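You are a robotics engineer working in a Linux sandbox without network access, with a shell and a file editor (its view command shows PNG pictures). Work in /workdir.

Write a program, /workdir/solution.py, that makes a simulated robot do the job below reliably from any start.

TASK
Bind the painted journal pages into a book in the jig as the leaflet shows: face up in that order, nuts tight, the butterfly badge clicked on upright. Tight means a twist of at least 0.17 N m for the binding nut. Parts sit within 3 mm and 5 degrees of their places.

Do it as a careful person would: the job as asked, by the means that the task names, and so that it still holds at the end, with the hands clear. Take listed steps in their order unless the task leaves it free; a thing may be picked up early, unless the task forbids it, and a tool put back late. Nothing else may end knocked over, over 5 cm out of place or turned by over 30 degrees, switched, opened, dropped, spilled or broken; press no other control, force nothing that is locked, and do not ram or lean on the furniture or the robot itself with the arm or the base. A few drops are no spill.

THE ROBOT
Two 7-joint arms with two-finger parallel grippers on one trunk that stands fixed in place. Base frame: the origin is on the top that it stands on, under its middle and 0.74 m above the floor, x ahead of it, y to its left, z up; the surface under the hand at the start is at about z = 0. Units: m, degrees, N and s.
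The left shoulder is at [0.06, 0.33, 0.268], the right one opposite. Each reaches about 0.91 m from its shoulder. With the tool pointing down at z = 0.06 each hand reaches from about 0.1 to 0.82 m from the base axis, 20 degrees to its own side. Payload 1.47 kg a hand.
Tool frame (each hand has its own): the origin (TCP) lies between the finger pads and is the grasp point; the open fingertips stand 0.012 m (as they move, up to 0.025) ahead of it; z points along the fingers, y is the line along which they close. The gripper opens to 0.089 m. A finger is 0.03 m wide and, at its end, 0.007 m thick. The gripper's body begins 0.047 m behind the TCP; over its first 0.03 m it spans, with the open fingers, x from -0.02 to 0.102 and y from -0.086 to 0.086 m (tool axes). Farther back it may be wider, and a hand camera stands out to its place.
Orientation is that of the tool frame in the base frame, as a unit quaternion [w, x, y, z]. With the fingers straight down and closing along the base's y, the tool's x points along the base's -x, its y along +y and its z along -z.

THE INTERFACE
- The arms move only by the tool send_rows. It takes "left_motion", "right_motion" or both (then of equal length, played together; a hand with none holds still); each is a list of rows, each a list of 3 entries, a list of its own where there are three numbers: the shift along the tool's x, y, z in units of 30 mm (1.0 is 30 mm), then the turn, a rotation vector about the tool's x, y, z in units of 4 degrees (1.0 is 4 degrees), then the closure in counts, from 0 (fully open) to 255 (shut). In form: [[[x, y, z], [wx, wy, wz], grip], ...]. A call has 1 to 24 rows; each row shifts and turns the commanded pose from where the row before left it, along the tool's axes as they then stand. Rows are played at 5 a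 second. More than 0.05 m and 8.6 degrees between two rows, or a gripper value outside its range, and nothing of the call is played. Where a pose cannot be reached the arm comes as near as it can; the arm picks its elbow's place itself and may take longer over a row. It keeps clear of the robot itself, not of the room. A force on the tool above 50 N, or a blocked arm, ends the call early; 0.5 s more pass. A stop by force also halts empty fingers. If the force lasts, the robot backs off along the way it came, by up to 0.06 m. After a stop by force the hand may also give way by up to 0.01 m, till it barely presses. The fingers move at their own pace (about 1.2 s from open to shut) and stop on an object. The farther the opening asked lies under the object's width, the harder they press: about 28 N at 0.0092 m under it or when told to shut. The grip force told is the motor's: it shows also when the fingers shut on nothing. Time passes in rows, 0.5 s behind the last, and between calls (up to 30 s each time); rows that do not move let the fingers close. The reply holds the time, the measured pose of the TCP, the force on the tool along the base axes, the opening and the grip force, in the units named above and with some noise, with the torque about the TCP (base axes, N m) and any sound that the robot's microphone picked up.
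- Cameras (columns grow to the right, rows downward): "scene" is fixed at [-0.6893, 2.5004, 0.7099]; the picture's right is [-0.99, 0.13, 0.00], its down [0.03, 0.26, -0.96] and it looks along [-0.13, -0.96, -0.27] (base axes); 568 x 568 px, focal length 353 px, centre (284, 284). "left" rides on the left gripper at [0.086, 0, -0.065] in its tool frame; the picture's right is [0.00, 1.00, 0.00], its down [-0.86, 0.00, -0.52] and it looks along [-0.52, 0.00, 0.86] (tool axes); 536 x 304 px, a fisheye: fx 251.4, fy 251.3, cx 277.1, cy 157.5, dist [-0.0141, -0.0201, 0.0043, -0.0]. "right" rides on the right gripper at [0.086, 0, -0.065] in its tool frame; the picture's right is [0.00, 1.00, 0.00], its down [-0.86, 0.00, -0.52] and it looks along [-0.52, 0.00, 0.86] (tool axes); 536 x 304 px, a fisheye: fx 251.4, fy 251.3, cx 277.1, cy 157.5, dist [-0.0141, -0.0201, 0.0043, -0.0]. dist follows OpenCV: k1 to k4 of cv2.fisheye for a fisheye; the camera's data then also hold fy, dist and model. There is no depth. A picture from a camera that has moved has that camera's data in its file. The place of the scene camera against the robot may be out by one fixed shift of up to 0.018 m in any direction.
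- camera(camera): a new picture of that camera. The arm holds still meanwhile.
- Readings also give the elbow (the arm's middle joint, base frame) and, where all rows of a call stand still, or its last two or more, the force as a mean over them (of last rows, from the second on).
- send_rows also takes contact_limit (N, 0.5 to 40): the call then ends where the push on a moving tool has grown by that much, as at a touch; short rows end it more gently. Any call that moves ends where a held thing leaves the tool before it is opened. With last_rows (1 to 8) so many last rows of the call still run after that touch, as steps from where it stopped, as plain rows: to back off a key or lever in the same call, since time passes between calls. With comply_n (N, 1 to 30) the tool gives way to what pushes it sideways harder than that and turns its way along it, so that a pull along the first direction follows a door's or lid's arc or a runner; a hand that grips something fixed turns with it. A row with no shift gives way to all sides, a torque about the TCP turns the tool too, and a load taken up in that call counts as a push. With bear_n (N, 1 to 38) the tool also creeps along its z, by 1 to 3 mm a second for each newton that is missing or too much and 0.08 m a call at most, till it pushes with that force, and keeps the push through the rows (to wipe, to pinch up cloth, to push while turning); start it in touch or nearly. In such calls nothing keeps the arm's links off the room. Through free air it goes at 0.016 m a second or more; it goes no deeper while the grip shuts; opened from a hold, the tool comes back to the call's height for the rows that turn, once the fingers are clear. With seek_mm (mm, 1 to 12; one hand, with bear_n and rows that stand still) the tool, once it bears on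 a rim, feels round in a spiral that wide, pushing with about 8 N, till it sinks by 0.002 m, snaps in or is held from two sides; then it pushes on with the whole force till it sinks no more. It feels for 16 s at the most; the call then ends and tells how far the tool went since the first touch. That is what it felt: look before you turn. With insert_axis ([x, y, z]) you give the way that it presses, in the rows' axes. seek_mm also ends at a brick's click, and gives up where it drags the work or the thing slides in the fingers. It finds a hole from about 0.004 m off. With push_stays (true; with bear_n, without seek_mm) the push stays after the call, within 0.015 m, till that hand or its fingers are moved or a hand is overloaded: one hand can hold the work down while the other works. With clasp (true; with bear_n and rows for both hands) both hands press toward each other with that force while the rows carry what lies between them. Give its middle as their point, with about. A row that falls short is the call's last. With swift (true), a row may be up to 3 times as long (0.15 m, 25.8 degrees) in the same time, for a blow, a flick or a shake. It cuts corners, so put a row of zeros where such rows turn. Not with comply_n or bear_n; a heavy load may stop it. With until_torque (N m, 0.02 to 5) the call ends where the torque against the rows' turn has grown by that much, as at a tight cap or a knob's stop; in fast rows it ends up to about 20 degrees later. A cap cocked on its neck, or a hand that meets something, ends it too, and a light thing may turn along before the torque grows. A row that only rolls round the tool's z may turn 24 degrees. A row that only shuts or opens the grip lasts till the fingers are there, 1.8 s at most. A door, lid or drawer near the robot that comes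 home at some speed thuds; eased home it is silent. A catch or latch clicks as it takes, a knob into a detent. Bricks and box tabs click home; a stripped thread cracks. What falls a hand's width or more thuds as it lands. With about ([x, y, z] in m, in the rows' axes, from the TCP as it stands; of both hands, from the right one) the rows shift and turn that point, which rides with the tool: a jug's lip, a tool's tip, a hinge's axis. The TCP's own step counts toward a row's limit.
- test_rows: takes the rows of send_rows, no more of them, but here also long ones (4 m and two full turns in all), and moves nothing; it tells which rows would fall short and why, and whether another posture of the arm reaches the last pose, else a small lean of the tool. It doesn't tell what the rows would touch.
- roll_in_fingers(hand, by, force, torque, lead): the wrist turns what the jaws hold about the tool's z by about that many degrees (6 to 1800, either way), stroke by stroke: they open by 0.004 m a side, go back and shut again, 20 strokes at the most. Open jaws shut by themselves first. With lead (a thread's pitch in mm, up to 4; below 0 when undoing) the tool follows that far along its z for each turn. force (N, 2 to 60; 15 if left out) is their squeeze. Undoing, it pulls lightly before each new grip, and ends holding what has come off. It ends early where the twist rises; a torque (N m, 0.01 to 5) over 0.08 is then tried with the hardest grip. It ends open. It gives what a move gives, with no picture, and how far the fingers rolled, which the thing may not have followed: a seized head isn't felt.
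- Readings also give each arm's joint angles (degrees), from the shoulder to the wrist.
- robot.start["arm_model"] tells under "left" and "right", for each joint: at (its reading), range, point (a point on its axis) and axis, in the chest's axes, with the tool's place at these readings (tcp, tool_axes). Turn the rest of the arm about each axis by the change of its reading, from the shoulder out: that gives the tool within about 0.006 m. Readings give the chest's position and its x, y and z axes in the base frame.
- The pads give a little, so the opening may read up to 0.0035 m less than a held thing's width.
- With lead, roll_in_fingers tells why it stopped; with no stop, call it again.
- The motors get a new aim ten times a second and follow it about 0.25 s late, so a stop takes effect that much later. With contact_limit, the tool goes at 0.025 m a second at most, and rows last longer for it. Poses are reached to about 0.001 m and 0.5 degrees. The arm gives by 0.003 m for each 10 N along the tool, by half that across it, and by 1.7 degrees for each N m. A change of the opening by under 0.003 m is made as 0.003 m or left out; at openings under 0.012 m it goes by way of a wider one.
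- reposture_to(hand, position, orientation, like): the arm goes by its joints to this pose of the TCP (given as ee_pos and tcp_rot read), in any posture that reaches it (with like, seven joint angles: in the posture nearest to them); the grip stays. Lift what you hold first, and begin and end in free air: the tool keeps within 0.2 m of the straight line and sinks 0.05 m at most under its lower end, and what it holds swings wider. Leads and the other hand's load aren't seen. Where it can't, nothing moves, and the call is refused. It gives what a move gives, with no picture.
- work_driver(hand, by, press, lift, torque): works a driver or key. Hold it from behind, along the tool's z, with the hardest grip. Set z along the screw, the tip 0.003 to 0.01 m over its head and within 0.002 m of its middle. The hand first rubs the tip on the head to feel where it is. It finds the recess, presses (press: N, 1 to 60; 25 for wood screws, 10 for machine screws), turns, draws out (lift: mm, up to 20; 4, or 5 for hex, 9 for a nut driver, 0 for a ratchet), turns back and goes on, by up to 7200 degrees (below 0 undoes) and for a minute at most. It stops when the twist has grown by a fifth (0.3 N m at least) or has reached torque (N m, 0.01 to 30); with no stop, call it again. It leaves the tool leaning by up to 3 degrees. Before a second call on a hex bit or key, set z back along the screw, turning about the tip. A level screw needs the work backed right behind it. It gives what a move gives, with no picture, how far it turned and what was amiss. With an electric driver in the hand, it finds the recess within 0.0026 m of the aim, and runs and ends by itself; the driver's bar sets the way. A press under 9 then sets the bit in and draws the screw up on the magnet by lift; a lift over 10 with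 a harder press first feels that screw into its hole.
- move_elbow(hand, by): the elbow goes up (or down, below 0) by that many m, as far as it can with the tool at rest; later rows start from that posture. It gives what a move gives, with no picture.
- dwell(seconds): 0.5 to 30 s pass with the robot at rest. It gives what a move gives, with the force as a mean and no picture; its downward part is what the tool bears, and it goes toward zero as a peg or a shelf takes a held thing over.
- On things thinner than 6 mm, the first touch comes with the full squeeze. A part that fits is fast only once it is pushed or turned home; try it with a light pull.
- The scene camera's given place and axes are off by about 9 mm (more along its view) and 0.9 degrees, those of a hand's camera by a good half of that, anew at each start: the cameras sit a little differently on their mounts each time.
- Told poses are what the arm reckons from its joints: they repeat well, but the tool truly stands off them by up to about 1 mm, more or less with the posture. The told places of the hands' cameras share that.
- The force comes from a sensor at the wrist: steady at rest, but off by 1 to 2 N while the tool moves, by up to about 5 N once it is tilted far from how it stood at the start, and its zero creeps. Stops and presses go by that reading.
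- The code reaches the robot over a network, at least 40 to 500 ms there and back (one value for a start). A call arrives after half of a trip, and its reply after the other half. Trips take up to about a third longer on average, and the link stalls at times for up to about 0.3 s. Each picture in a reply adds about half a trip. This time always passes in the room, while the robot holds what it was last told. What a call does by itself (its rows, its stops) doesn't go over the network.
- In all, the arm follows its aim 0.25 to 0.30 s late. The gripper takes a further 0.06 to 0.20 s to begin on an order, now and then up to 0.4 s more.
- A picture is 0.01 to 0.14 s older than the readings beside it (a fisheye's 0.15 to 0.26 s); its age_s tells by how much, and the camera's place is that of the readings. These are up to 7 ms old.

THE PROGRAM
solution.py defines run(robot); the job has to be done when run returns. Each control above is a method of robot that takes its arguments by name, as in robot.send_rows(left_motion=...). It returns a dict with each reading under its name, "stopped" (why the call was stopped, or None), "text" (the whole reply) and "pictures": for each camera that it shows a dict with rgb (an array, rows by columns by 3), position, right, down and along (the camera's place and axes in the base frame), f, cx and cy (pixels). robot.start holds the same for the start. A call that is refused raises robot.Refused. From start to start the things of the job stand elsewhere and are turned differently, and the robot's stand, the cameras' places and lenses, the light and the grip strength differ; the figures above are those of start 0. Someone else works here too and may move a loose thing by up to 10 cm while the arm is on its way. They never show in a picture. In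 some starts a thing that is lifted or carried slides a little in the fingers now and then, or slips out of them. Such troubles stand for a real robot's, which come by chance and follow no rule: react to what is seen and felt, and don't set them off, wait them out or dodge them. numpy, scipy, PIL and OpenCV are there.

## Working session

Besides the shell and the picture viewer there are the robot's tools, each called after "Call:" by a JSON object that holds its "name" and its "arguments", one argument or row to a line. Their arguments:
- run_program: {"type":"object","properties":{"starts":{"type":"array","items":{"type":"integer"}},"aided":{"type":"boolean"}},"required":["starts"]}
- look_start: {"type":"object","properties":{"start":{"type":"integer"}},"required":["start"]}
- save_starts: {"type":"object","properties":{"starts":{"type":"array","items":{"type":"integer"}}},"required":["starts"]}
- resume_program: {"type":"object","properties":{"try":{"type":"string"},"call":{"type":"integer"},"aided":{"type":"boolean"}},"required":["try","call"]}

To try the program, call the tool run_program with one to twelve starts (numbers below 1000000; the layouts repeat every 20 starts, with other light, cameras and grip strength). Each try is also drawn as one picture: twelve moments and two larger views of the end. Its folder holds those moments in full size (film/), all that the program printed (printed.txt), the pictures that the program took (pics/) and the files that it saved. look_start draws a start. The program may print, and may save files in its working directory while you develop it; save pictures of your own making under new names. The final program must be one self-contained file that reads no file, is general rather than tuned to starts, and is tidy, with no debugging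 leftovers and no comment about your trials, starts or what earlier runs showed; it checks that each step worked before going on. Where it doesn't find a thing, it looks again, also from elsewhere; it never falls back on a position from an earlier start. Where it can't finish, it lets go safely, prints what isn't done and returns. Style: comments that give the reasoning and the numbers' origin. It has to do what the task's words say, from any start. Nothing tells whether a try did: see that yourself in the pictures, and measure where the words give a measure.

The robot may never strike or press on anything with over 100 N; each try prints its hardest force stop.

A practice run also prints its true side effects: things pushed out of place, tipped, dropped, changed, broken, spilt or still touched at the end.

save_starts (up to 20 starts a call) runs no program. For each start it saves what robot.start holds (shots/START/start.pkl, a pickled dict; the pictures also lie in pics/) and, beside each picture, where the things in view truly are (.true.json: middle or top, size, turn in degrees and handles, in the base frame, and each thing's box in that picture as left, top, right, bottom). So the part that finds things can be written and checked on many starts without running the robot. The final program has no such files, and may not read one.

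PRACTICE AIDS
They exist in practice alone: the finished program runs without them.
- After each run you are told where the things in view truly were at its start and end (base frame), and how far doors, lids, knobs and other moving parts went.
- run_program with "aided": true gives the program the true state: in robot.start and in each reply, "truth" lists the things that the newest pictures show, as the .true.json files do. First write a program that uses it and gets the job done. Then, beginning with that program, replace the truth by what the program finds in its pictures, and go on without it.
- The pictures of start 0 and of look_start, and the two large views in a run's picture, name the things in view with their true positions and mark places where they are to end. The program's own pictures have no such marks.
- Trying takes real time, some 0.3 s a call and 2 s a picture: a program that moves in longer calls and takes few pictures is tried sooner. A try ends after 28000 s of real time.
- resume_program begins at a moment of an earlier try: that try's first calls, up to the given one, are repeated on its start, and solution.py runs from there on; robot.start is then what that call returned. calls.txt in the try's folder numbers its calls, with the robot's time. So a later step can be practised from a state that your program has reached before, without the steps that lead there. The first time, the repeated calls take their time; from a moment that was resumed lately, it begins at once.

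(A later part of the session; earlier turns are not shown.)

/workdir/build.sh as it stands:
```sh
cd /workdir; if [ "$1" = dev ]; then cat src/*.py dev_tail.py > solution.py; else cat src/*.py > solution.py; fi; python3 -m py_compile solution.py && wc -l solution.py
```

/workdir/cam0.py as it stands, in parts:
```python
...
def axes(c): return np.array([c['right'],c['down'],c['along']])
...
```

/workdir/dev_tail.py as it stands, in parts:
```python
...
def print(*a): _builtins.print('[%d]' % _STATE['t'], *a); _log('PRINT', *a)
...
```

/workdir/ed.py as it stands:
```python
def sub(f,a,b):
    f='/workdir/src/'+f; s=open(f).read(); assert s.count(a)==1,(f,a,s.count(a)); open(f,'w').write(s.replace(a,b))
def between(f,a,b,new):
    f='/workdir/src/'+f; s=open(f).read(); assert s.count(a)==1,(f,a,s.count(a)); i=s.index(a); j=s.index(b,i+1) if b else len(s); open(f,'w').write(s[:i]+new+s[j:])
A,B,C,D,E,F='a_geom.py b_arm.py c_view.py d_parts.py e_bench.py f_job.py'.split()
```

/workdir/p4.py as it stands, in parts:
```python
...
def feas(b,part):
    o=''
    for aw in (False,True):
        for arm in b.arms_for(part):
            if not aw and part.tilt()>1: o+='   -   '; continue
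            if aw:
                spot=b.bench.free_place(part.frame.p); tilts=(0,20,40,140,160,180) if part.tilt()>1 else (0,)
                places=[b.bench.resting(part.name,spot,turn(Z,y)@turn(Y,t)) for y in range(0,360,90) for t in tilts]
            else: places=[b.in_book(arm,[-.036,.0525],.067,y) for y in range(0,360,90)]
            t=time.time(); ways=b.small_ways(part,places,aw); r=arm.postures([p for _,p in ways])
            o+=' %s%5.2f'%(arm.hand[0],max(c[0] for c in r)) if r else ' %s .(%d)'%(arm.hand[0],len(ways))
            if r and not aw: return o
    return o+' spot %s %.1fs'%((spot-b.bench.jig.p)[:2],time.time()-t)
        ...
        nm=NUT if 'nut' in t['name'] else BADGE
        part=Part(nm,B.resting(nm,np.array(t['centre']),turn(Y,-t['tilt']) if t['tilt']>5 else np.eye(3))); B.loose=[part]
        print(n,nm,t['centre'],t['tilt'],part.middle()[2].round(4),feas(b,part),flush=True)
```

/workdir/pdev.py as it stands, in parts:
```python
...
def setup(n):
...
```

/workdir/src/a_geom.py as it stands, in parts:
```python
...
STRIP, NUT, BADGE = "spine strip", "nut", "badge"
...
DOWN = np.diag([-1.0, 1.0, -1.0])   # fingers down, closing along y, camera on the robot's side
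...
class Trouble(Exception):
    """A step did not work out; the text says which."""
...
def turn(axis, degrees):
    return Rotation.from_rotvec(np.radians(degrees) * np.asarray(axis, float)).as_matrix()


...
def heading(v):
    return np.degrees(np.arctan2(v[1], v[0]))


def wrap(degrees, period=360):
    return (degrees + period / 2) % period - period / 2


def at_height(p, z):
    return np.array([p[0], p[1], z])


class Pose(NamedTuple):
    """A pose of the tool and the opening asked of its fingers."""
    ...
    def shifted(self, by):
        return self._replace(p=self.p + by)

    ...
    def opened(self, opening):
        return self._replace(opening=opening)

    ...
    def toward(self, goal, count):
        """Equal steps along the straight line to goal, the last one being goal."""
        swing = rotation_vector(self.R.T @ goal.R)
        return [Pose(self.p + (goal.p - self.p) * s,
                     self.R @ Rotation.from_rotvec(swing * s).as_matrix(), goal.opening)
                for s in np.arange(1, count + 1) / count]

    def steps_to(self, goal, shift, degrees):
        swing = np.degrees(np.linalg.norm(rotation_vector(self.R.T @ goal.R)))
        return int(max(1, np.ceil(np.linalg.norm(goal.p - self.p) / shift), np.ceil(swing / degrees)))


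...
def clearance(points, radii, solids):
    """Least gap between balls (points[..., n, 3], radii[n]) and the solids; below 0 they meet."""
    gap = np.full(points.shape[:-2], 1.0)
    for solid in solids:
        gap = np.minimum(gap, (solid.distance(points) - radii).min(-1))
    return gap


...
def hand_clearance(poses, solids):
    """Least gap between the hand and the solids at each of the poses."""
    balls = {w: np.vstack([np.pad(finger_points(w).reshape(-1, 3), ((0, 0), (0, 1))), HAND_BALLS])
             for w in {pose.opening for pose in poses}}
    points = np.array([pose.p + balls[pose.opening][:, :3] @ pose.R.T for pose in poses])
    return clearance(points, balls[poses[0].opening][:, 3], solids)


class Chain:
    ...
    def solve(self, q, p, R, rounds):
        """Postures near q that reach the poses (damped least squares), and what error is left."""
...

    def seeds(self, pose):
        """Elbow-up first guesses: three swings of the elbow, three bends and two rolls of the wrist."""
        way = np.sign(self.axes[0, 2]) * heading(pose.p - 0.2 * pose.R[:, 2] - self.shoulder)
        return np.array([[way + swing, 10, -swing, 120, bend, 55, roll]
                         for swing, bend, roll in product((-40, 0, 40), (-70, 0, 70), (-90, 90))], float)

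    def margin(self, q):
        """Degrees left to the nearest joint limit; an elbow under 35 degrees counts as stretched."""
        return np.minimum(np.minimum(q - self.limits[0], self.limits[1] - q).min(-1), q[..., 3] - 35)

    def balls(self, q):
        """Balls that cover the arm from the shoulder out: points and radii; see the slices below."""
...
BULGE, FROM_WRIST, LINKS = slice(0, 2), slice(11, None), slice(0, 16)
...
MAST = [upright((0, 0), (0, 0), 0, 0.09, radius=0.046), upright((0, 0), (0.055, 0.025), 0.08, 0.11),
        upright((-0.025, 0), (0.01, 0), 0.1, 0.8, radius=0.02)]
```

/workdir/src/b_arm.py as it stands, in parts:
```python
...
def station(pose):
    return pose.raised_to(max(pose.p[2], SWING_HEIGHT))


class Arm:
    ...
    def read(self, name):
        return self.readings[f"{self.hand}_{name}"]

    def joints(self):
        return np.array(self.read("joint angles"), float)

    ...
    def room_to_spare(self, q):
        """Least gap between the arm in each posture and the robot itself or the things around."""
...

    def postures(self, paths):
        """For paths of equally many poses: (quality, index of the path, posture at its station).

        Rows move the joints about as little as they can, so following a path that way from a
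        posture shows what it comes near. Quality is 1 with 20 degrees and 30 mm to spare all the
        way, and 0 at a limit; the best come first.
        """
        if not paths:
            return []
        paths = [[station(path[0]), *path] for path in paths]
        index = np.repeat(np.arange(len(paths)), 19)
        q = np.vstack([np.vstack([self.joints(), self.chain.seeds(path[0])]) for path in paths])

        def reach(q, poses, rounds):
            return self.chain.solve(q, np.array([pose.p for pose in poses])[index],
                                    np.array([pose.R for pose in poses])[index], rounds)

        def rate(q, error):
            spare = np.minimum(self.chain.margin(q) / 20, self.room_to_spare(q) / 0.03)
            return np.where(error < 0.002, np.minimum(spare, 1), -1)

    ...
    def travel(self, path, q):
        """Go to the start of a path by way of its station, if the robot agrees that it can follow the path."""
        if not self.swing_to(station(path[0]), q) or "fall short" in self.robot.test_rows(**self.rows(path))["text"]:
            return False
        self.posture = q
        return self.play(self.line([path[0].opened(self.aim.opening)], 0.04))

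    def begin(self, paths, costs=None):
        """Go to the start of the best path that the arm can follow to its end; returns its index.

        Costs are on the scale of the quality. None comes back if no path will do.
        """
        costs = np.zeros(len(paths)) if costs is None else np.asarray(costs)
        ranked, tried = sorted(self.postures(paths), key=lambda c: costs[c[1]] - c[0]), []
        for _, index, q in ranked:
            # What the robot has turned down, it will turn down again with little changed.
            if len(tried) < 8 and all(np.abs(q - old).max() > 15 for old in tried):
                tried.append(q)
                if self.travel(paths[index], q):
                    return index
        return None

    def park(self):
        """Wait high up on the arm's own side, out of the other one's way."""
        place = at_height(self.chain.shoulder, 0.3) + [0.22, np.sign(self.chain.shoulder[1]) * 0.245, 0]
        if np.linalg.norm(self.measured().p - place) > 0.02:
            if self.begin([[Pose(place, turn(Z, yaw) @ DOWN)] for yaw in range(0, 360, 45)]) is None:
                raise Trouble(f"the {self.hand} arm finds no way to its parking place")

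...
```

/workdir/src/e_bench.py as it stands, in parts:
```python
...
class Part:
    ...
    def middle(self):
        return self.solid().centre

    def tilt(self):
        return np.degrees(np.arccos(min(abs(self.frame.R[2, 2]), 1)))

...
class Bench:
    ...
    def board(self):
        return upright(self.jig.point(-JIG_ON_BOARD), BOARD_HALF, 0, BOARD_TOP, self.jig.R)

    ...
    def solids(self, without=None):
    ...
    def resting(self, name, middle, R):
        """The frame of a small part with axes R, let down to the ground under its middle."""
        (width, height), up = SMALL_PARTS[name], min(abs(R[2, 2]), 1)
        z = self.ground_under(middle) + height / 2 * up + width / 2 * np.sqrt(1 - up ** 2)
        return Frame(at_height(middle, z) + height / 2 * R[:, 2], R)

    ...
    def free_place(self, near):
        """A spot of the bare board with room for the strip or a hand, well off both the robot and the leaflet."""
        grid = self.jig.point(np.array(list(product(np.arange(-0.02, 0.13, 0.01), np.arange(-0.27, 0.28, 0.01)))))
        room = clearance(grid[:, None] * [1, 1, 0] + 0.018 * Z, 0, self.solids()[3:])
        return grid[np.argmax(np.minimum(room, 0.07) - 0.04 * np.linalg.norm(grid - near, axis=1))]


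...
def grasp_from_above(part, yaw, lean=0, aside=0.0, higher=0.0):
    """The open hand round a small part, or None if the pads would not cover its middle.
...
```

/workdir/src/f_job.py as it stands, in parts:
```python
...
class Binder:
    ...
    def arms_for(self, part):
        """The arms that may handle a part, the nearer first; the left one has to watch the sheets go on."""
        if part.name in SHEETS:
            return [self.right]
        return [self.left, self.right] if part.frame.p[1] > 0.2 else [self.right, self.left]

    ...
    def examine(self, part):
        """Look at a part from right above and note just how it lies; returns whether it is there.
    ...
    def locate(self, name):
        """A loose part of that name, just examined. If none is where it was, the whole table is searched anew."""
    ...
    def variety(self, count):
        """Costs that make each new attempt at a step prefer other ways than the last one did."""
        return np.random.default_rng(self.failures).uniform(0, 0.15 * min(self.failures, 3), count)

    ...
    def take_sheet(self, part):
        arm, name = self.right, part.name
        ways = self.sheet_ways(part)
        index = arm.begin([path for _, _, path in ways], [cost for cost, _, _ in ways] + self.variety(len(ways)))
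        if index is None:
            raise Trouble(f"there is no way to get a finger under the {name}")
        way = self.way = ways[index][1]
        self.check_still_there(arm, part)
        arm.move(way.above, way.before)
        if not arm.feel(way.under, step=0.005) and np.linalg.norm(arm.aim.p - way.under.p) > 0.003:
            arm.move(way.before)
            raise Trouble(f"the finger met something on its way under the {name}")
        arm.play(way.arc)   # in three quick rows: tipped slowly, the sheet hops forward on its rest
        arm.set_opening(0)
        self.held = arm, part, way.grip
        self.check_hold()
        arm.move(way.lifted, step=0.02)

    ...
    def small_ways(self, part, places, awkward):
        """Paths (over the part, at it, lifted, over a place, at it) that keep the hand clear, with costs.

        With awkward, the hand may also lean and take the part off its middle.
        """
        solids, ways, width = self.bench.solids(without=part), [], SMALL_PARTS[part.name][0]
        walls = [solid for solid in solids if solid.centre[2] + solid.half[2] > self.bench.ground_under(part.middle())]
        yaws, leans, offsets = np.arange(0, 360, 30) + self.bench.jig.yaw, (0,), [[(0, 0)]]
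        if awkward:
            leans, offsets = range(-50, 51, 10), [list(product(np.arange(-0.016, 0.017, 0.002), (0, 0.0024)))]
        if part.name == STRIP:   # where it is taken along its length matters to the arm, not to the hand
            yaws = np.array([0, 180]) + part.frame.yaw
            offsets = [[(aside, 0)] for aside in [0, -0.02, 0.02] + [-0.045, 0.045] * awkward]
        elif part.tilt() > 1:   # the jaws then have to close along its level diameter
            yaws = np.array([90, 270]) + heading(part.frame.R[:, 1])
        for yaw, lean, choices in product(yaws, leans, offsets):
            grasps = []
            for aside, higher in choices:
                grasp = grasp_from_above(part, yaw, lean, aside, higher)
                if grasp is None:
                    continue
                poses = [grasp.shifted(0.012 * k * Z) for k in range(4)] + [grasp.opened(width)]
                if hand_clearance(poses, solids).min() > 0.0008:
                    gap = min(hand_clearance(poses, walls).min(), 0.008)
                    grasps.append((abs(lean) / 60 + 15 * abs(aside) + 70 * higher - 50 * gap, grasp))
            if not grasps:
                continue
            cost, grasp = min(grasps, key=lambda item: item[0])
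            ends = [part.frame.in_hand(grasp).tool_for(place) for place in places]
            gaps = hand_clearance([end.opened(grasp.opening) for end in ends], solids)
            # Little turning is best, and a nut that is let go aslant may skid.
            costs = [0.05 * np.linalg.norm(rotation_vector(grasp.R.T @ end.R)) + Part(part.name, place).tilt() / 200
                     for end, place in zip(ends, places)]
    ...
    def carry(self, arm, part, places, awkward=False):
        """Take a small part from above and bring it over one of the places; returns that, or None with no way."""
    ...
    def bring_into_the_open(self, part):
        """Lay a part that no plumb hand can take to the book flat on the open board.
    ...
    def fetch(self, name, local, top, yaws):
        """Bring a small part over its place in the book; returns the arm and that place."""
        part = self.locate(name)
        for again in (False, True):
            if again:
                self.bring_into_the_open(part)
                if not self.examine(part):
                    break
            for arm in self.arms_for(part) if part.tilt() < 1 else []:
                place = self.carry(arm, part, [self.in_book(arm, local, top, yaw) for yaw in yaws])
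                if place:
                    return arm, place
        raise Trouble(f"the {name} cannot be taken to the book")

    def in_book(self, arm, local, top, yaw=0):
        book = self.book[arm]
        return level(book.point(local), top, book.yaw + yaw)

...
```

```bash
cd /workdir && cat > p5.py <<'EOF'
import pdev
from pdev import *
def terms(arm,q):
    points, radii = arm.chain.balls(q); other = arm.other.chain.balls(arm.other.joints()[None])[0]
    def gap(points, radii, others, other_radii): return (np.linalg.norm(points[:, :, None] - others[:, None], axis=-1) - radii[:, None] - other_radii).min((1, 2))
    ends = points[:, FROM_WRIST], radii[FROM_WRIST]
    return np.array([gap(points, radii, other, radii), gap(*ends, points[:, BULGE], radii[BULGE]), clearance(points, radii, MAST), clearance(points,radii,arm.other.column), clearance(*ends, arm.column), clearance(points[:, LINKS], radii[LINKS], arm.solids())]).T
n=int(sys.argv[1]); x,y,t=map(float,sys.argv[2:5])
b=setup(n); B=b.bench; part=Part(NUT,B.resting(NUT,np.array([x,y,0]),turn(Y,-t))); B.loose=[part]
print('other bulge mast othercol owncol things | margin')
for arm in (b.right,b.left):
  for yaw in (0,180):
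    for lean in range(-50,51,10):
        R=turn(Z,yaw)@turn(Y,lean)@DOWN
        if R[0,2]>0.01: continue
        o=''
        for z in (.03,.2):
            pose=Pose(at_height(part.middle(),z),R); q,e=arm.chain.solve(arm.chain.seeds(pose),pose.p,pose.R,60); q[:,::2]=wrap(q[:,::2]); q=q[(e<.002)&(arm.chain.margin(q)>0)]
            if len(q)==0: o+='  none'; continue
            T=terms(arm,q); i=np.argmax(np.minimum(T.min(1)/.03,arm.chain.margin(q)/20)); o+=' %s %3d'%((T[i]*1000).astype(int),arm.chain.margin(q)[i])
        ok=[(round(a*1000),round(h*1000)) for a in np.arange(-.016,.017,.002) for h in (-.006,-.004,-.002,0,.0024) if (g:=grasp_from_above(part,yaw,lean,a,h)) and hand_clearance([g.shifted(.012*k*Z) for k in range(4)]+[g.opened(.024)],B.solids(without=part)).min()>.0008]
        print(arm.hand[0],yaw,lean,o,len(ok),sorted(set(h for a,h in ok)))
EOF
python3 p5.py 4 .17 .291 37; python3 p5.py 16 .165 .352 25
```

```text
other bulge mast othercol owncol things | margin
r 0 0  [-34 308 170 -29 409 113]  47 [-55 347  93 -29 419 213]  40 15 [-6, -4, -2, 0, 2]
r 0 10  [-14 366   4 -21 412 108]  46 [-58 362  85 -21 426 213]  36 6 [-6, -4, -2, 0]
r 0 20  [ 25 352  93 -10 420  98]  42 [-51 367 108 -10 434 213]  32 5 [-6, -4, -2, 0]
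r 0 30  [ 58 358 117   3 432  87]  37 [-37 350 173   3 442 213]  28 6 [-6, -4, -2, 0]
r 0 40  [ 58 360 154  20 446  72]  30 [-21 361 170  20 450 213]  23 5 [-6, -4, -2]
r 0 50  [ 62 357 169  37 458  54]  21 [ -5 376 161  38 459 213]  16 7 [-6, -4, -2]
r 180 -50  [110 357 169  41 458  54]  21 [ 18 386 137  48 461 213]  15 0 []
r 180 -40  [ 87 378 106  40 448  72]  28 [ 15 355 172  46 450 213]  23 0 []
r 180 -30  [ 51 369  87  39 434  87]  36 [ 11 388  76  43 445 213]  26 0 []
r 180 -20  [ 42 327 169  37 420  98]  42 [ -3 380  73  40 435 213]  31 5 [-6, -4, -2, 0]
r 180 -10  [  7 321 157  26 410 108]  46 [-19 377  43  26 427 213]  36 6 [-6, -4, -2, 0]
r 180 0  [-34 359  -9  10 402 113]  49 [-35 369  34  10 419 213]  40 15 [-6, -4, -2, 0, 2]
l 0 0   none [423 -22 200 495 -29 213]   9 15 [-6, -4, -2, 0, 2]
l 0 10   none [418 -18 198 490 -21 213]   9 6 [-6, -4, -2, 0]
l 0 20  [434  73 207 505 -10  98]   0 [445  28 216 516 -10 213]  19 5 [-6, -4, -2, 0]
l 0 30  [373  26 183 482   3  87]   3 [433  37 207 504   3 213]  22 6 [-6, -4, -2, 0]
l 0 40  [464 120 234 514  20  72]   9 [442  64 214 513  20 213]  25 5 [-6, -4, -2]
l 0 50  [440  61 240 514  37  54]   6 [447  86 218 518  38 213]  21 7 [-6, -4, -2]
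l 180 -50  [397 183 209 514  41  54]  23 [413  58 193 488  48 213]  31 0 []
l 180 -40  [400  42 211 503  40  72]  15 [400  42 184 482  46 212]  27 0 []
l 180 -30  [319  15 130 474  39  87]   9 [445 102 217 516  43 213]  23 0 []
l 180 -20  [440  83 213 512  20  98]   0 [445  90 216 516  40 213]  19 5 [-6, -4, -2, 0]
l 180 -10   none [446  72 217 517  26 213]  15 6 [-6, -4, -2, 0]
l 180 0   none [418  24 198 491  10 213]   9 15 [-6, -4, -2, 0, 2]
other bulge mast othercol owncol things | margin
r 0 0  [-35 357 119 -46 455 109]  23 [-49 391  56 -46 467 213]   7 12 [-4, -2, 0, 2]
r 0 10  [-22 380  71 -36 459 105]  21  none 11 [-4, -2, 0]
r 0 20  [  8 391  71 -23 468  99]  13  none 9 [-4, -2, 0]
r 0 30  [ 46 393  97  -7 478  87]   0  none 8 [-4, -2, 0]
r 0 40   none  none 6 [-4, -2]
r 0 50   none  none 0 []
r 180 -50   none  none 0 []
r 180 -40   none  none 0 []
r 180 -30  [ 55 386 113  34 477  88]   1  none 0 []
r 180 -20  [ 25 372 125  33 468  99]  13  none 9 [-4, -2, 0]
r 180 -10  [  2 359 144  16 462 105]  18  none 11 [-4, -2, 0]
r 180 0  [-32 355 130   0 457 109]  22 [-12 402  18   0 467 213]   6 12 [-4, -2, 0, 2]
l 0 0   none [415  13 198 488 -46 199]   0 12 [-4, -2, 0, 2]
l 0 10   none [351   6 162 462 -36 213]  13 11 [-4, -2, 0]
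l 0 20  [424  80 201 496 -23  99]   0 [298   5 119 456 -23 213]  17 9 [-4, -2, 0]
l 0 30  [356  17 165 482  -7  87]   6 [229  -2  40 396  -7 208]  22 8 [-4, -2, 0]
l 0 40  [386  36 195 511   9  72]   9 [429  68 204 500  10 213]  13 6 [-4, -2]
l 0 50  [417 131 207 508  28  54]   4 [336  21 145 475  29 209]  14 0 []
l 180 -50  [456  66 259 531  37  54]  22 [420  81 199 492  43 213]  30 0 []
l 180 -40  [445 150 217 516  36  73]  14 [433  93 207 504  41 213]  26 0 []
l 180 -30  [434 116 208 505  34  88]   7 [431  88 205 502  38 213]  23 0 []
l 180 -20  [424  79 201 496  16  99]   0 [428  83 203 500  34 213]  18 9 [-4, -2, 0]
l 180 -10   none [417  60 198 489  16 213]  13 11 [-4, -2, 0]
l 180 0   none [424  54 200 495   0 174]  10 12 [-4, -2, 0, 2]
```

```bash
cd /workdir && cat > p6.py <<'EOF'
exec(open('p5.py').read().split("n=int(")[0])
n=int(sys.argv[1]); x,y,t=map(float,sys.argv[2:5])
b=setup(n); B=b.bench; part=Part(NUT,B.resting(NUT,np.array([x,y,0]),turn(Y,-t))); B.loose=[part]
arm=b.left; print(arm.chain.limits, arm.chain.home)
rng=np.random.default_rng(0)
for yaw in (0,-15,15,180,165,195):
    for lean in range(-50,51,5):
        R=turn(Z,yaw)@turn(Y,lean)@DOWN
        if R[0,2]>-.1: continue
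        ok=[g for a in np.arange(-.016,.017,.002) for h in (-.006,-.004,-.002,0,.0024) if (g:=grasp_from_above(part,yaw,lean,a,h)) and hand_clearance([g.shifted(.012*k*Z) for k in range(4)]+[g.opened(.024)],B.solids(without=part)).min()>.0008]
        if not ok: continue
        pose=ok[len(ok)//2]; o=''
        for seeds in (arm.chain.seeds(pose),rng.uniform(np.maximum(arm.chain.limits[0],-180),np.minimum(arm.chain.limits[1],180),(400,7))):
            q,e=arm.chain.solve(seeds,pose.p,pose.R,60); q[:,::2]=wrap(q[:,::2]); q=q[(e<.002)&(arm.chain.margin(q)>0)]
            if len(q)==0: o+='  none'; continue
            T=terms(arm,q); i=np.argmax(np.minimum((T.min(1))/.03,arm.chain.margin(q)/20)); o+=' %s %3d %s'%((T[i,[1,4,5]]*1000).astype(int),arm.chain.margin(q)[i],q[i].astype(int))
        print(arm.hand[0],yaw,lean,len(ok),o)
EOF
python3 p6.py 16 .165 .352 25
```

```text
[[-175. -116. -175.   -3. -175.  -95. -175.]
 [ 175.  118.  175.  181.  175.  178.  175.]] [  35.04  -10.12    4.46  117.69    0.92   72.25 -140.87]
l 0 10 11   none [105 -39 105]   5 [ 92 -67 -82 175 110 -68  83]
l 0 15 10   none [104 -31 103]  11 [ 95 -57 -85 169 117 -61  75]
l 0 20 9  [ 78 -24 104]   0 [  27  -50  -54  180  -45   67 -157] [ 40 -24 104]   5 [-137  -12  126  156 -169  -36  -21]
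l 0 25 8  [ 86 -15  99]   3 [  24  -34  -41  177  -29   59 -165] [ 54 -15  99]  16 [-132  -24  118  153 -158  -41  -35]
l 0 30 8  [49 -5 93]   3 [-19 -21  15 174   3  56 171] [67 -5 93]  24 [-53  30  57 150 150 -48  33]
l 0 35 6  [37  5 86]   9 [-46 -18  46 169  11  59 165] [107   5  86]  11 [ 117   27 -113  169   24   62  154]
l 0 40 6  [41 17 74]   7 [-66 -11  65 165   8  60 167] [36 17 74]  13 [-75 -18  76 164  15  61 161]
l 0 45 6   none [56 28 64]  23 [ -98   42   83  157  -40   79 -147]
l -15 10 1   none [102 -23 109]   7 [ 90 -41 -75 173 123 -48  58]
l -15 15 1   none [ -6 -20 107]   5 [-79  86  90 173 105 -89  78]
l -15 20 1   none [ 35 -15 102]   0 [-131  -12  129  157 -174  -34  -23]
l -15 25 1  [ 0 -9 97]   1 [-26 -34  38 179  18  55 152] [109  -9  97]   7 [  60 -108  -89  171  -74  127 -134]
l -15 30 1  [61 -1 91]   1 [  2 -21  -1 175  -9  55 173] [111  -1  91]   6 [  44  -31  -54  174  -35   63 -166]
l -15 35 2  [30  8 86]   9 [-38 -19  47 171   8  57 160] [97  8 86]  26 [ 141  -33 -129  147  148  -52   29]
l -15 40 1  [35 17 76]  13 [-56 -15  65 166   7  59 161] [55 17 76]  21 [-127  -44  124  142 -153  -54  -45]
l -15 50 1  [137  35  54]   5 [ 64   9 -57 159   0  65 169] [84 35 54]  25 [-37  54  50 137 141 -69  39]
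l 15 10 1   none [ 95 -48 105]   1 [ 116    4 -132  164 -173  -28   -7]
l 15 15 1   none [101 -39 102]   9 [ 90 -76 -86 171 111 -76  93]
l 15 20 1   none [ 33 -29  97]  17 [-135  -17  114  157 -157  -37  -28]
l 15 25 1  [  2 -19  91]   3 [-45 -34  44 177  29  59 161] [104 -19  91]  13 [ 93 -81 -92 162 115 -81  87]
l 15 30 1  [20 -8 84]   7 [-49 -25  44 173  22  58 164] [ 8 -8 84]   9 [-134   48  103  171  -46   73 -141]
l 15 35 2  [101   4  78]   5 [  21  -16  -39  169  -10   59 -169] [53  4 78]  25 [-77  63  76 150 129 -69  67]
l 15 40 1  [118  15  68]   6 [  46  -12  -64  165  -11   61 -168] [40 15 68]  17 [-89 -35  86 163  35  71 150]
l 180 -25 8  [99 36 97]   4 [ 34 -40 -56 176 -39  64  22] [49 36 97]  24 [ -68   36   74  156  138  -50 -131]
l 180 -20 9  [ 78  15 100]   0 [ 27 -48 -55 180 -45  66  22] [ 33  32 100]  22 [ -67   20   70  158  151  -39 -147]
l 180 -15 10   none [124  22 103]  16 [  96  -24  -89  164  143  -38 -136]
l 180 -10 11   none [107  13 109]  11 [  93   11 -109  164 -163  -29  147]
l 165 -25 1  [95 27 97]   3 [ 40 -42 -56 177 -44  67  16] [37 27 97]  20 [-107  -57   93  160 -128  -57   96]
l 165 -20 1   none [136  24 102]  18 [  73   40  -88  162 -137  -45  106]
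l 165 -15 1   none [120  20 107]  16 [  79   27  -94  164 -146  -36  115]
l 165 -10 1   none [102  11 109]  12 [  78  -17  -69  168  147  -32 -153]
l 195 -35 2  [29 45 78]  12 [-66 -23  60 168  23  62 -17] [84 45 78]  33 [-138  -46  114  147 -141  -58  130]
l 195 -30 1  [117  40  85]   7 [ 33 -32 -59 173 -30  61  24] [67 40 85]  27 [-132  -46  106  153 -136  -56  124]
l 195 -25 1  [97 34 91]   3 [ 27 -40 -57 177 -37  63  28] [50 38 91]  25 [-134  -30  110  155 -146  -45  137]
l 195 -20 1   none [134  31  97]  21 [  98  -27 -100  159  146  -41 -133]
l 195 -15 1   none [123  19 102]  18 [  90  -16  -94  162  156  -34 -145]
l 195 -10 1   none [105   8 105]   7 [ 83 -47 -75 173 123 -49 -98]
```

```bash
cd /workdir && python3 - <<'EOF'
from ed import *
between(A,'''    def seeds(self, pose):''','''    def margin''','''    def seeds(self, pose, unusual):
        """First guesses, by the swing of the elbow and the bend and roll of the wrist.

        Usually the elbow is up. Close to its own column the arm has to fold it sideways, and may flip the wrist.
        """
        way = np.sign(self.axes[0, 2]) * heading(pose.p - 0.2 * pose.R[:, 2] - self.shoulder)
        swings, wrists = (-40, 0, 40), ((-70, 55), (0, 55), (70, 55))
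        if unusual:
            swings, wrists = (-130, -80, 80, 130), ((-150, -45), (0, 55), (150, -45))
        return np.array([[way + swing, 10, -swing, 120, *wrist, roll]
                         for swing, wrist, roll in product(swings, wrists, (-90, 90))], float)

''')
sub(B,"def postures(self, paths):","def postures(self, paths, unusual):")
sub(B,'''        index = np.repeat(np.arange(len(paths)), 19)
        q = np.vstack([np.vstack([self.joints(), self.chain.seeds(path[0])]) for path in paths])
''','''        q = np.vstack([np.vstack([self.joints(), self.chain.seeds(path[0], unusual)]) for path in paths])
        index = np.repeat(np.arange(len(paths)), len(q) // len(paths))
''')
between(B,'''        ranked, tried = sorted''','''    def park''','''        for unusual in (False, True):
            tried = []
            for _, index, q in sorted(self.postures(paths, unusual), key=lambda c: costs[c[1]] - c[0]):
                # What the robot has turned down, it will turn down again with little changed.
                if len(tried) < 6 and all(np.abs(q - old).max() > 15 for old in tried):
                    tried.append(q)
                    if self.travel(paths[index], q):
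                        return index
        return None

''')
sub(F,"(0, 0.0024)))]","(0, 0.0024, -0.003)))]")
sub(F,"70 * higher -","70 * max(higher, 0) -")
EOF
python3 - <<'EOF'
s=open('/workdir/p4.py').read()
s=s.replace("r=arm.postures([p for _,p in ways])\n            o+=' %s%5.2f'%(arm.hand[0],max(c[0] for c in r)) if r else ' %s .(%d)'%(arm.hand[0],len(ways))","rr=[arm.postures([p for _,p in ways],u) for u in (0,1)]; r=rr[0]\n            o+=' '+arm.hand[0]+'/'.join('%.2f'%max(c[0] for c in r) if r else '.' for r in rr)")
s=s.replace("        print(n,nm","        if nm==NUT and t['centre'][0]<.19: print(n,nm")
open('/workdir/p4.py','w').write(s)
EOF
(python3 p4.py 1 2 3 4 6 8 9 > o1.txt 2>&1 & python3 p4.py 10 12 14 16 18 19 > o2.txt 2>&1; wait); cat o1.txt o2.txt
```

```text
1 nut [0.053, 0.114, 0.006] 0 0.0055  r./0.42 l0.18/0.23
1 nut [0.166, 0.392, 0.01] 27 0.0103    -      -    l0.04/0.02 r./. spot [-0.02  0.23] 0.6s
2 nut [0.161, 0.113, 0.006] 0 0.0055  r./. l./. r0.93/0.88 l0.90/0.84 spot [-0.02  0.15] 2.5s
3 nut [0.181, 0.238, 0.015] 0 0.0145  l./0.55 r./. l0.69/0.76 r0.52/0.45 spot [-0.02  0.16] 3.6s
3 nut [0.163, 0.426, 0.006] 0 0.0055  l./. r./. l0.33/0.46 r./. spot [-0.02  0.23] 1.5s
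4 nut [0.17, 0.291, 0.011] 37 0.0116    -      -    l./. r./. spot [-0.02  0.23] 0.5s
6 nut [0.134, -0.08, 0.006] 0 0.0055  r0.72/0.80
6 nut [0.166, 0.216, 0.01] 26 0.0102    -      -    l0.12/0.43 r./. spot [-0.02  0.23] 0.6s
8 nut [0.117, 0.008, 0.006] 0 0.0055  r-0.08/-0.14
8 nut [0.169, 0.286, 0.011] 33 0.0111    -      -    l./. r./. spot [-0.02  0.23] 0.6s
9 nut [0.036, 0.146, 0.006] 0 0.0055  r./. l-0.10/-0.03
10 nut [0.181, 0.023, 0.015] 0 0.0145  r0.95/0.88
10 nut [0.113, 0.161, 0.006] 0 0.0055  r./. l./-0.14 r0.91/0.80 l0.89/0.85 spot [-0.02  0.23] 6.0s
12 nut [0.105, 0.234, 0.006] 0 0.0055  l./. r./. l0.22/0.30 r./. spot [-0.02  0.23] 3.5s
14 nut [0.128, 0.015, 0.015] 0 0.0145  r0.39/0.33
14 nut [0.155, 0.185, 0.015] 0 0.0145  r./. l./0.18 r0.84/0.77 l0.88/0.85 spot [-0.02  0.2 ] 7.0s
16 nut [0.183, -0.043, 0.015] 0 0.0145  r0.87/0.78
16 nut [0.165, 0.352, 0.01] 25 0.0101    -      -    l./. r./. spot [-0.02  0.23] 0.6s
18 nut [0.118, -0.01, 0.011] 30 0.0108    -      -    r0.04/-0.00 l0.02/-0.04 spot [-0.02  0.15] 0.8s
18 nut [0.176, -0.167, 0.015] 0 0.0145  r0.03/0.47
19 nut [0.107, 0.02, 0.006] 0 0.0055  r./. l./. r0.62/0.47 l0.63/0.51 spot [-0.02  0.15] 5.4s
19 nut [0.167, 0.354, 0.011] 29 0.0106    -      -    l./. r./. spot [-0.02  0.23] 0.6s
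```

```bash
cd /workdir && cat > p7.py <<'EOF'
exec(open('p5.py').read().split("n=int(")[0])
n=int(sys.argv[1]); x,y,t=map(float,sys.argv[2:5])
b=setup(n); B=b.bench; part=Part(NUT,B.resting(NUT,np.array([x,y,0]),turn(Y,-t))); B.loose=[part]
arm=b.left; spot=B.free_place(part.frame.p)
places=[B.resting(NUT,spot,turn(Z,y)@turn(Y,t)) for y in range(0,360,90) for t in (0,20,40,140,160,180)]
seen=set()
for c,path in b.small_ways(part,places,True):
    g=path[1]; 
    if g.R[0,2]>-.1: continue
    path=[station(path[0]),*path]
    q=np.vstack([arm.chain.seeds(path[0],u) for u in (0,1)]); q,e=arm.chain.solve(q,path[0].p,path[0].R,30); q[:,::2]=wrap(q[:,::2])
    def rate(q,e): return np.where(e<.002,np.minimum(arm.chain.margin(q)/20,arm.room_to_spare(q)/.03),-1)
    Q=rate(q,e); o=' %.2f(%d)'%(Q.max(),(Q>0).sum())
    for k in range(1,len(path)):
        for pose in path[k-1].toward(path[k],path[k-1].steps_to(path[k],.05,15)):
            q,e=arm.chain.solve(q,pose.p,pose.R,4); Q=np.minimum(Q,rate(q,e))
        o+=' %.2f(%d)'%(Q.max(),(Q>0).sum())
    print('cam%+.0f lean%.0f'%(g.R[0,0],np.degrees(np.arcsin(-g.R[0,2]))),'end z',path[-1].R[:,2].round(1),o)
EOF
python3 p7.py 16 .165 .352 25; python3 p7.py 4 .17 .291 37
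```

```text
cam-1 lean10 end z [-0.8  0.  -0.6]  -1.76(0) -1.82(0) -1.82(0) -1.82(0) -1.82(0) -1.82(0)
cam-1 lean10 end z [-0.  -0.8 -0.6]  -1.76(0) -1.82(0) -1.82(0) -1.82(0) -1.82(0) -1.82(0)
cam-1 lean10 end z [ 0.   0.8 -0.6]  -1.76(0) -1.82(0) -1.82(0) -1.82(0) -1.82(0) -1.82(0)
cam-1 lean20 end z [-0.9  0.  -0.4]  -1.29(0) -1.29(0) -1.29(0) -1.29(0) -1.29(0) -1.29(0)
cam-1 lean20 end z [ 0.   0.9 -0.4]  -1.29(0) -1.29(0) -1.29(0) -1.29(0) -1.29(0) -1.29(0)
cam-1 lean20 end z [ 0.9 -0.  -0.4]  -1.29(0) -1.29(0) -1.29(0) -1.29(0) -1.29(0) -2.25(0)
cam-1 lean30 end z [ 1.  -0.  -0.3]  -0.64(0) -0.64(0) -0.64(0) -0.64(0) -1.22(0) -1.22(0)
cam-1 lean10 end z [ 0.   0.9 -0.4]  -1.28(0) -1.28(0) -1.28(0) -1.28(0) -1.28(0) -1.28(0)
cam-1 lean10 end z [ 0.9 -0.  -0.4]  -1.28(0) -1.28(0) -1.28(0) -1.28(0) -1.33(0) -1.76(0)
cam-1 lean30 end z [ 0.   0.9 -0.4]  -0.19(0) -0.20(0) -0.20(0) -0.20(0) -0.26(0) -0.52(0)
cam-1 lean30 end z [ 0.9 -0.  -0.4]  -0.19(0) -0.20(0) -0.20(0) -0.20(0) -1.20(0) -1.69(0)
```

```bash
cd /workdir && sed -i 's/turn(Y,-t)/turn(Z,180)@turn(Y,t)/' p5.py p6.py p7.py && sed -i "s/turn(Y,-t\['tilt'\])/turn(Z,180)@turn(Y,t['tilt'])/" p4.py && python3 p7.py 16 .165 .352 25; python3 p7.py 4 .17 .291 37;  python3 p4.py 1 4 6 8 16 18 19 | grep "   -  "
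```

```text
cam-1 lean10 end z [-0.3  0.  -1. ]  -1.76(0) -1.82(0) -1.82(0) -1.82(0) -1.82(0) -1.82(0)
cam-1 lean10 end z [-0.  -0.3 -1. ]  -1.76(0) -1.82(0) -1.82(0) -1.82(0) -1.82(0) -1.82(0)
cam-1 lean10 end z [ 0.   0.3 -1. ]  -1.76(0) -1.82(0) -1.82(0) -1.82(0) -1.82(0) -1.82(0)
cam-1 lean20 end z [-0.4  0.  -0.9]  -1.29(0) -1.29(0) -1.29(0) -1.29(0) -1.29(0) -1.29(0)
cam-1 lean20 end z [-0.  -0.4 -0.9]  -1.29(0) -1.29(0) -1.29(0) -1.29(0) -1.29(0) -1.29(0)
cam-1 lean20 end z [ 0.   0.4 -0.9]  -1.29(0) -1.29(0) -1.29(0) -1.29(0) -1.29(0) -1.29(0)
cam-1 lean30 end z [-0.6  0.  -0.8]  -0.64(0) -0.64(0) -0.64(0) -0.64(0) -0.64(0) -0.64(0)
cam-1 lean30 end z [-0.  -0.6 -0.8]  -0.64(0) -0.64(0) -0.64(0) -0.64(0) -0.64(0) -0.64(0)
cam-1 lean30 end z [ 0.   0.6 -0.8]  -0.64(0) -0.64(0) -0.64(0) -0.64(0) -0.64(0) -0.64(0)
cam-1 lean40 end z [-0.7  0.  -0.7]  0.09(19) 0.06(15) 0.06(11) 0.06(11) 0.06(8) 0.06(6)
cam-1 lean40 end z [-0.  -0.7 -0.7]  0.09(19) 0.06(15) 0.06(11) 0.06(11) 0.06(7) 0.06(7)
cam-1 lean40 end z [ 0.   0.7 -0.7]  0.09(19) 0.06(15) 0.06(11) 0.06(11) 0.06(3) 0.06(1)
cam+1 lean20 end z [-0.4  0.  -0.9]  0.65(26) 0.64(10) 0.64(6) 0.64(5) 0.64(5) 0.64(5)
cam+1 lean20 end z [-0.  -0.4 -0.9]  0.65(26) 0.64(10) 0.64(6) 0.64(5) 0.09(2) -0.00(0)
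cam+1 lean20 end z [ 0.   0.4 -0.9]  0.65(26) 0.64(10) 0.64(6) 0.64(5) 0.46(3) 0.15(3)
cam+1 lean10 end z [-0.3  0.  -1. ]  -0.08(0) -0.09(0) -0.09(0) -0.09(0) -0.09(0) -0.09(0)
cam+1 lean10 end z [-0.  -0.3 -1. ]  -0.08(0) -0.09(0) -0.09(0) -0.09(0) -1.04(0) -1.34(0)
cam+1 lean10 end z [ 0.   0.3 -1. ]  -0.08(0) -0.09(0) -0.09(0) -0.09(0) -0.09(0) -0.09(0)
cam-1 lean10 end z [-0.5  0.  -0.9]  -1.28(0) -1.28(0) -1.28(0) -1.28(0) -1.28(0) -1.28(0)
cam-1 lean10 end z [-0.  -0.5 -0.9]  -1.28(0) -1.28(0) -1.28(0) -1.28(0) -1.28(0) -1.28(0)
cam-1 lean10 end z [ 0.   0.5 -0.9]  -1.28(0) -1.28(0) -1.28(0) -1.28(0) -1.28(0) -1.28(0)
cam-1 lean20 end z [-0.6  0.  -0.8]  -0.83(0) -0.83(0) -0.83(0) -0.83(0) -0.83(0) -0.83(0)
cam-1 lean20 end z [-0.  -0.6 -0.8]  -0.83(0) -0.83(0) -0.83(0) -0.83(0) -0.83(0) -0.83(0)
cam-1 lean20 end z [ 0.   0.6 -0.8]  -0.83(0) -0.83(0) -0.83(0) -0.83(0) -0.83(0) -0.83(0)
cam-1 lean30 end z [ 0.   0.9 -0.4]  -0.19(0) -0.20(0) -0.20(0) -0.20(0) -0.26(0) -0.52(0)
cam-1 lean30 end z [-0.7  0.  -0.7]  -0.19(0) -0.20(0) -0.20(0) -0.20(0) -0.20(0) -0.20(0)
cam-1 lean30 end z [ 0.9 -0.  -0.4]  -0.19(0) -0.20(0) -0.20(0) -0.20(0) -1.35(0) -1.35(0)
cam-1 lean40 end z [-0.8  0.  -0.5]  0.42(21) 0.40(18) 0.40(16) 0.40(16) 0.40(4) 0.40(3)
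cam-1 lean40 end z [-0.  -0.8 -0.5]  0.42(21) 0.40(18) 0.40(16) 0.40(16) 0.35(12) 0.31(11)
cam-1 lean40 end z [ 0.   0.8 -0.5]  0.42(21) 0.40(18) 0.40(16) 0.40(16) 0.40(2) -0.03(0)
cam-1 lean50 end z [ 0.   0.9 -0.4]  1.18(25) 1.15(11) 1.15(9) 1.15(9) 0.37(1) -0.46(0)
cam-1 lean50 end z [-0.7  0.  -0.7]  1.18(25) 1.15(11) 1.15(9) 1.15(9) 1.15(9) 1.15(6)
cam-1 lean50 end z [ 0.9 -0.  -0.4]  1.18(25) 1.15(11) 1.15(9) 1.15(9) -0.83(0) -0.97(0)
cam+1 lean20 end z [ 0.   0.6 -0.8]  0.83(27) 0.82(22) 0.82(10) 0.77(9) 0.13(5) 0.13(5)
cam+1 lean20 end z [-0.3  0.  -1. ]  0.83(27) 0.82(22) 0.82(10) 0.77(9) 0.77(6) 0.77(6)
cam+1 lean20 end z [ 0.6  0.  -0.8]  0.83(27) 0.82(22) 0.82(10) 0.77(9) -1.01(0) -1.07(0)
cam+1 lean10 end z [-0.5  0.  -0.9]  0.26(24) 0.25(6) 0.25(4) 0.25(4) 0.25(3) 0.25(3)
cam+1 lean10 end z [-0.  -0.5 -0.9]  0.26(24) 0.25(6) 0.25(4) 0.25(4) -0.17(0) -0.17(0)
cam+1 lean10 end z [ 0.   0.5 -0.9]  0.26(24) 0.25(6) 0.25(4) 0.25(4) 0.20(3) 0.20(2)
1 nut [0.166, 0.392, 0.01] 27 0.0103    -      -    l0.29/0.53 r./. spot [-0.02  0.23] 0.6s
4 nut [0.17, 0.291, 0.011] 37 0.0116    -      -    l0.19/0.85 r./. spot [-0.02  0.23] 0.6s
6 nut [0.166, 0.216, 0.01] 26 0.0102    -      -    l0.49/0.85 r0.01/-0.01 spot [-0.02  0.23] 0.8s
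8 nut [0.169, 0.286, 0.011] 33 0.0111    -      -    l0.13/0.85 r./. spot [-0.02  0.23] 0.7s
16 nut [0.165, 0.352, 0.01] 25 0.0101    -      -    l-0.06/0.41 r./. spot [-0.02  0.23] 0.6s
18 nut [0.118, -0.01, 0.011] 30 0.0108    -      -    r0.86/0.80 l0.88/0.73 spot [-0.02  0.15] 1.2s
19 nut [0.167, 0.354, 0.011] 29 0.0106    -      -    l0.28/0.45 r./. spot [-0.02  0.23] 0.7s
```

```bash
cd /workdir && python3 - <<'EOF'
from ed import *
between(A,'''    def seeds(self, pose, unusual):''','''    def margin''','''    def seeds(self, pose, awkward):
        """First guesses, by the swing of the elbow and the bend and roll of the wrist.

        As a rule the elbow is up. Close to its own column the arm has to fold it sideways, and may flip the wrist.
        """
        way = np.sign(self.axes[0, 2]) * heading(pose.p - 0.2 * pose.R[:, 2] - self.shoulder)
        kinds = list(product((-40, 0, 40), ((-70, 55), (0, 55), (70, 55))))
        if awkward:
            kinds += product((-130, -80, 80, 130), ((-150, -45), (0, 55), (150, -45)))
        return np.array([[way + swing, 10, -swing, 120, *wrist, roll] for swing, wrist in kinds for roll in (-90, 90)], float)

''')
sub(B,"def postures(self, paths, unusual):","def postures(self, paths, awkward):")
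sub(B,"path[0], unusual)","path[0], awkward)")
sub(B,"def begin(self, paths, costs=None):","def begin(self, paths, costs=None, awkward=False):")
between(B,'''        for unusual in (False, True):''','''    def park''','''        tried = []
        for _, index, q in sorted(self.postures(paths, awkward), key=lambda c: costs[c[1]] - c[0]):
            # What the robot has turned down, it will turn down again with little changed.
            if len(tried) < 10 and all(np.abs(q - old).max() > 15 for old in tried):
                tried.append(q)
                if self.travel(paths[index], q):
                    return index
        return None

''')
sub(F,"+ self.variety(len(ways)))\n        if index is None:\n            return None","+ self.variety(len(ways)), awkward)\n        if index is None:\n            return None")
between(F,'''        part = self.locate(name)
        for again''','''    def in_book''','''        part = self.locate(name)
        # Where the direct way keeps failing, it may be too tight.
        for direct in (False,) if self.failures % 3 == 2 else (True, False):
            if not direct:
                self.bring_into_the_open(part)
                if not self.examine(part):
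                    break
            for arm in self.arms_for(part) if part.tilt() < 1 else []:
                place = self.carry(arm, part, [self.in_book(arm, local, top, yaw) for yaw in yaws])
                if place:
                    return arm, place
        raise Trouble(f"the {name} cannot be taken to the book")

''')
EOF
sh build.sh dev
```

```text
1874 solution.py
```

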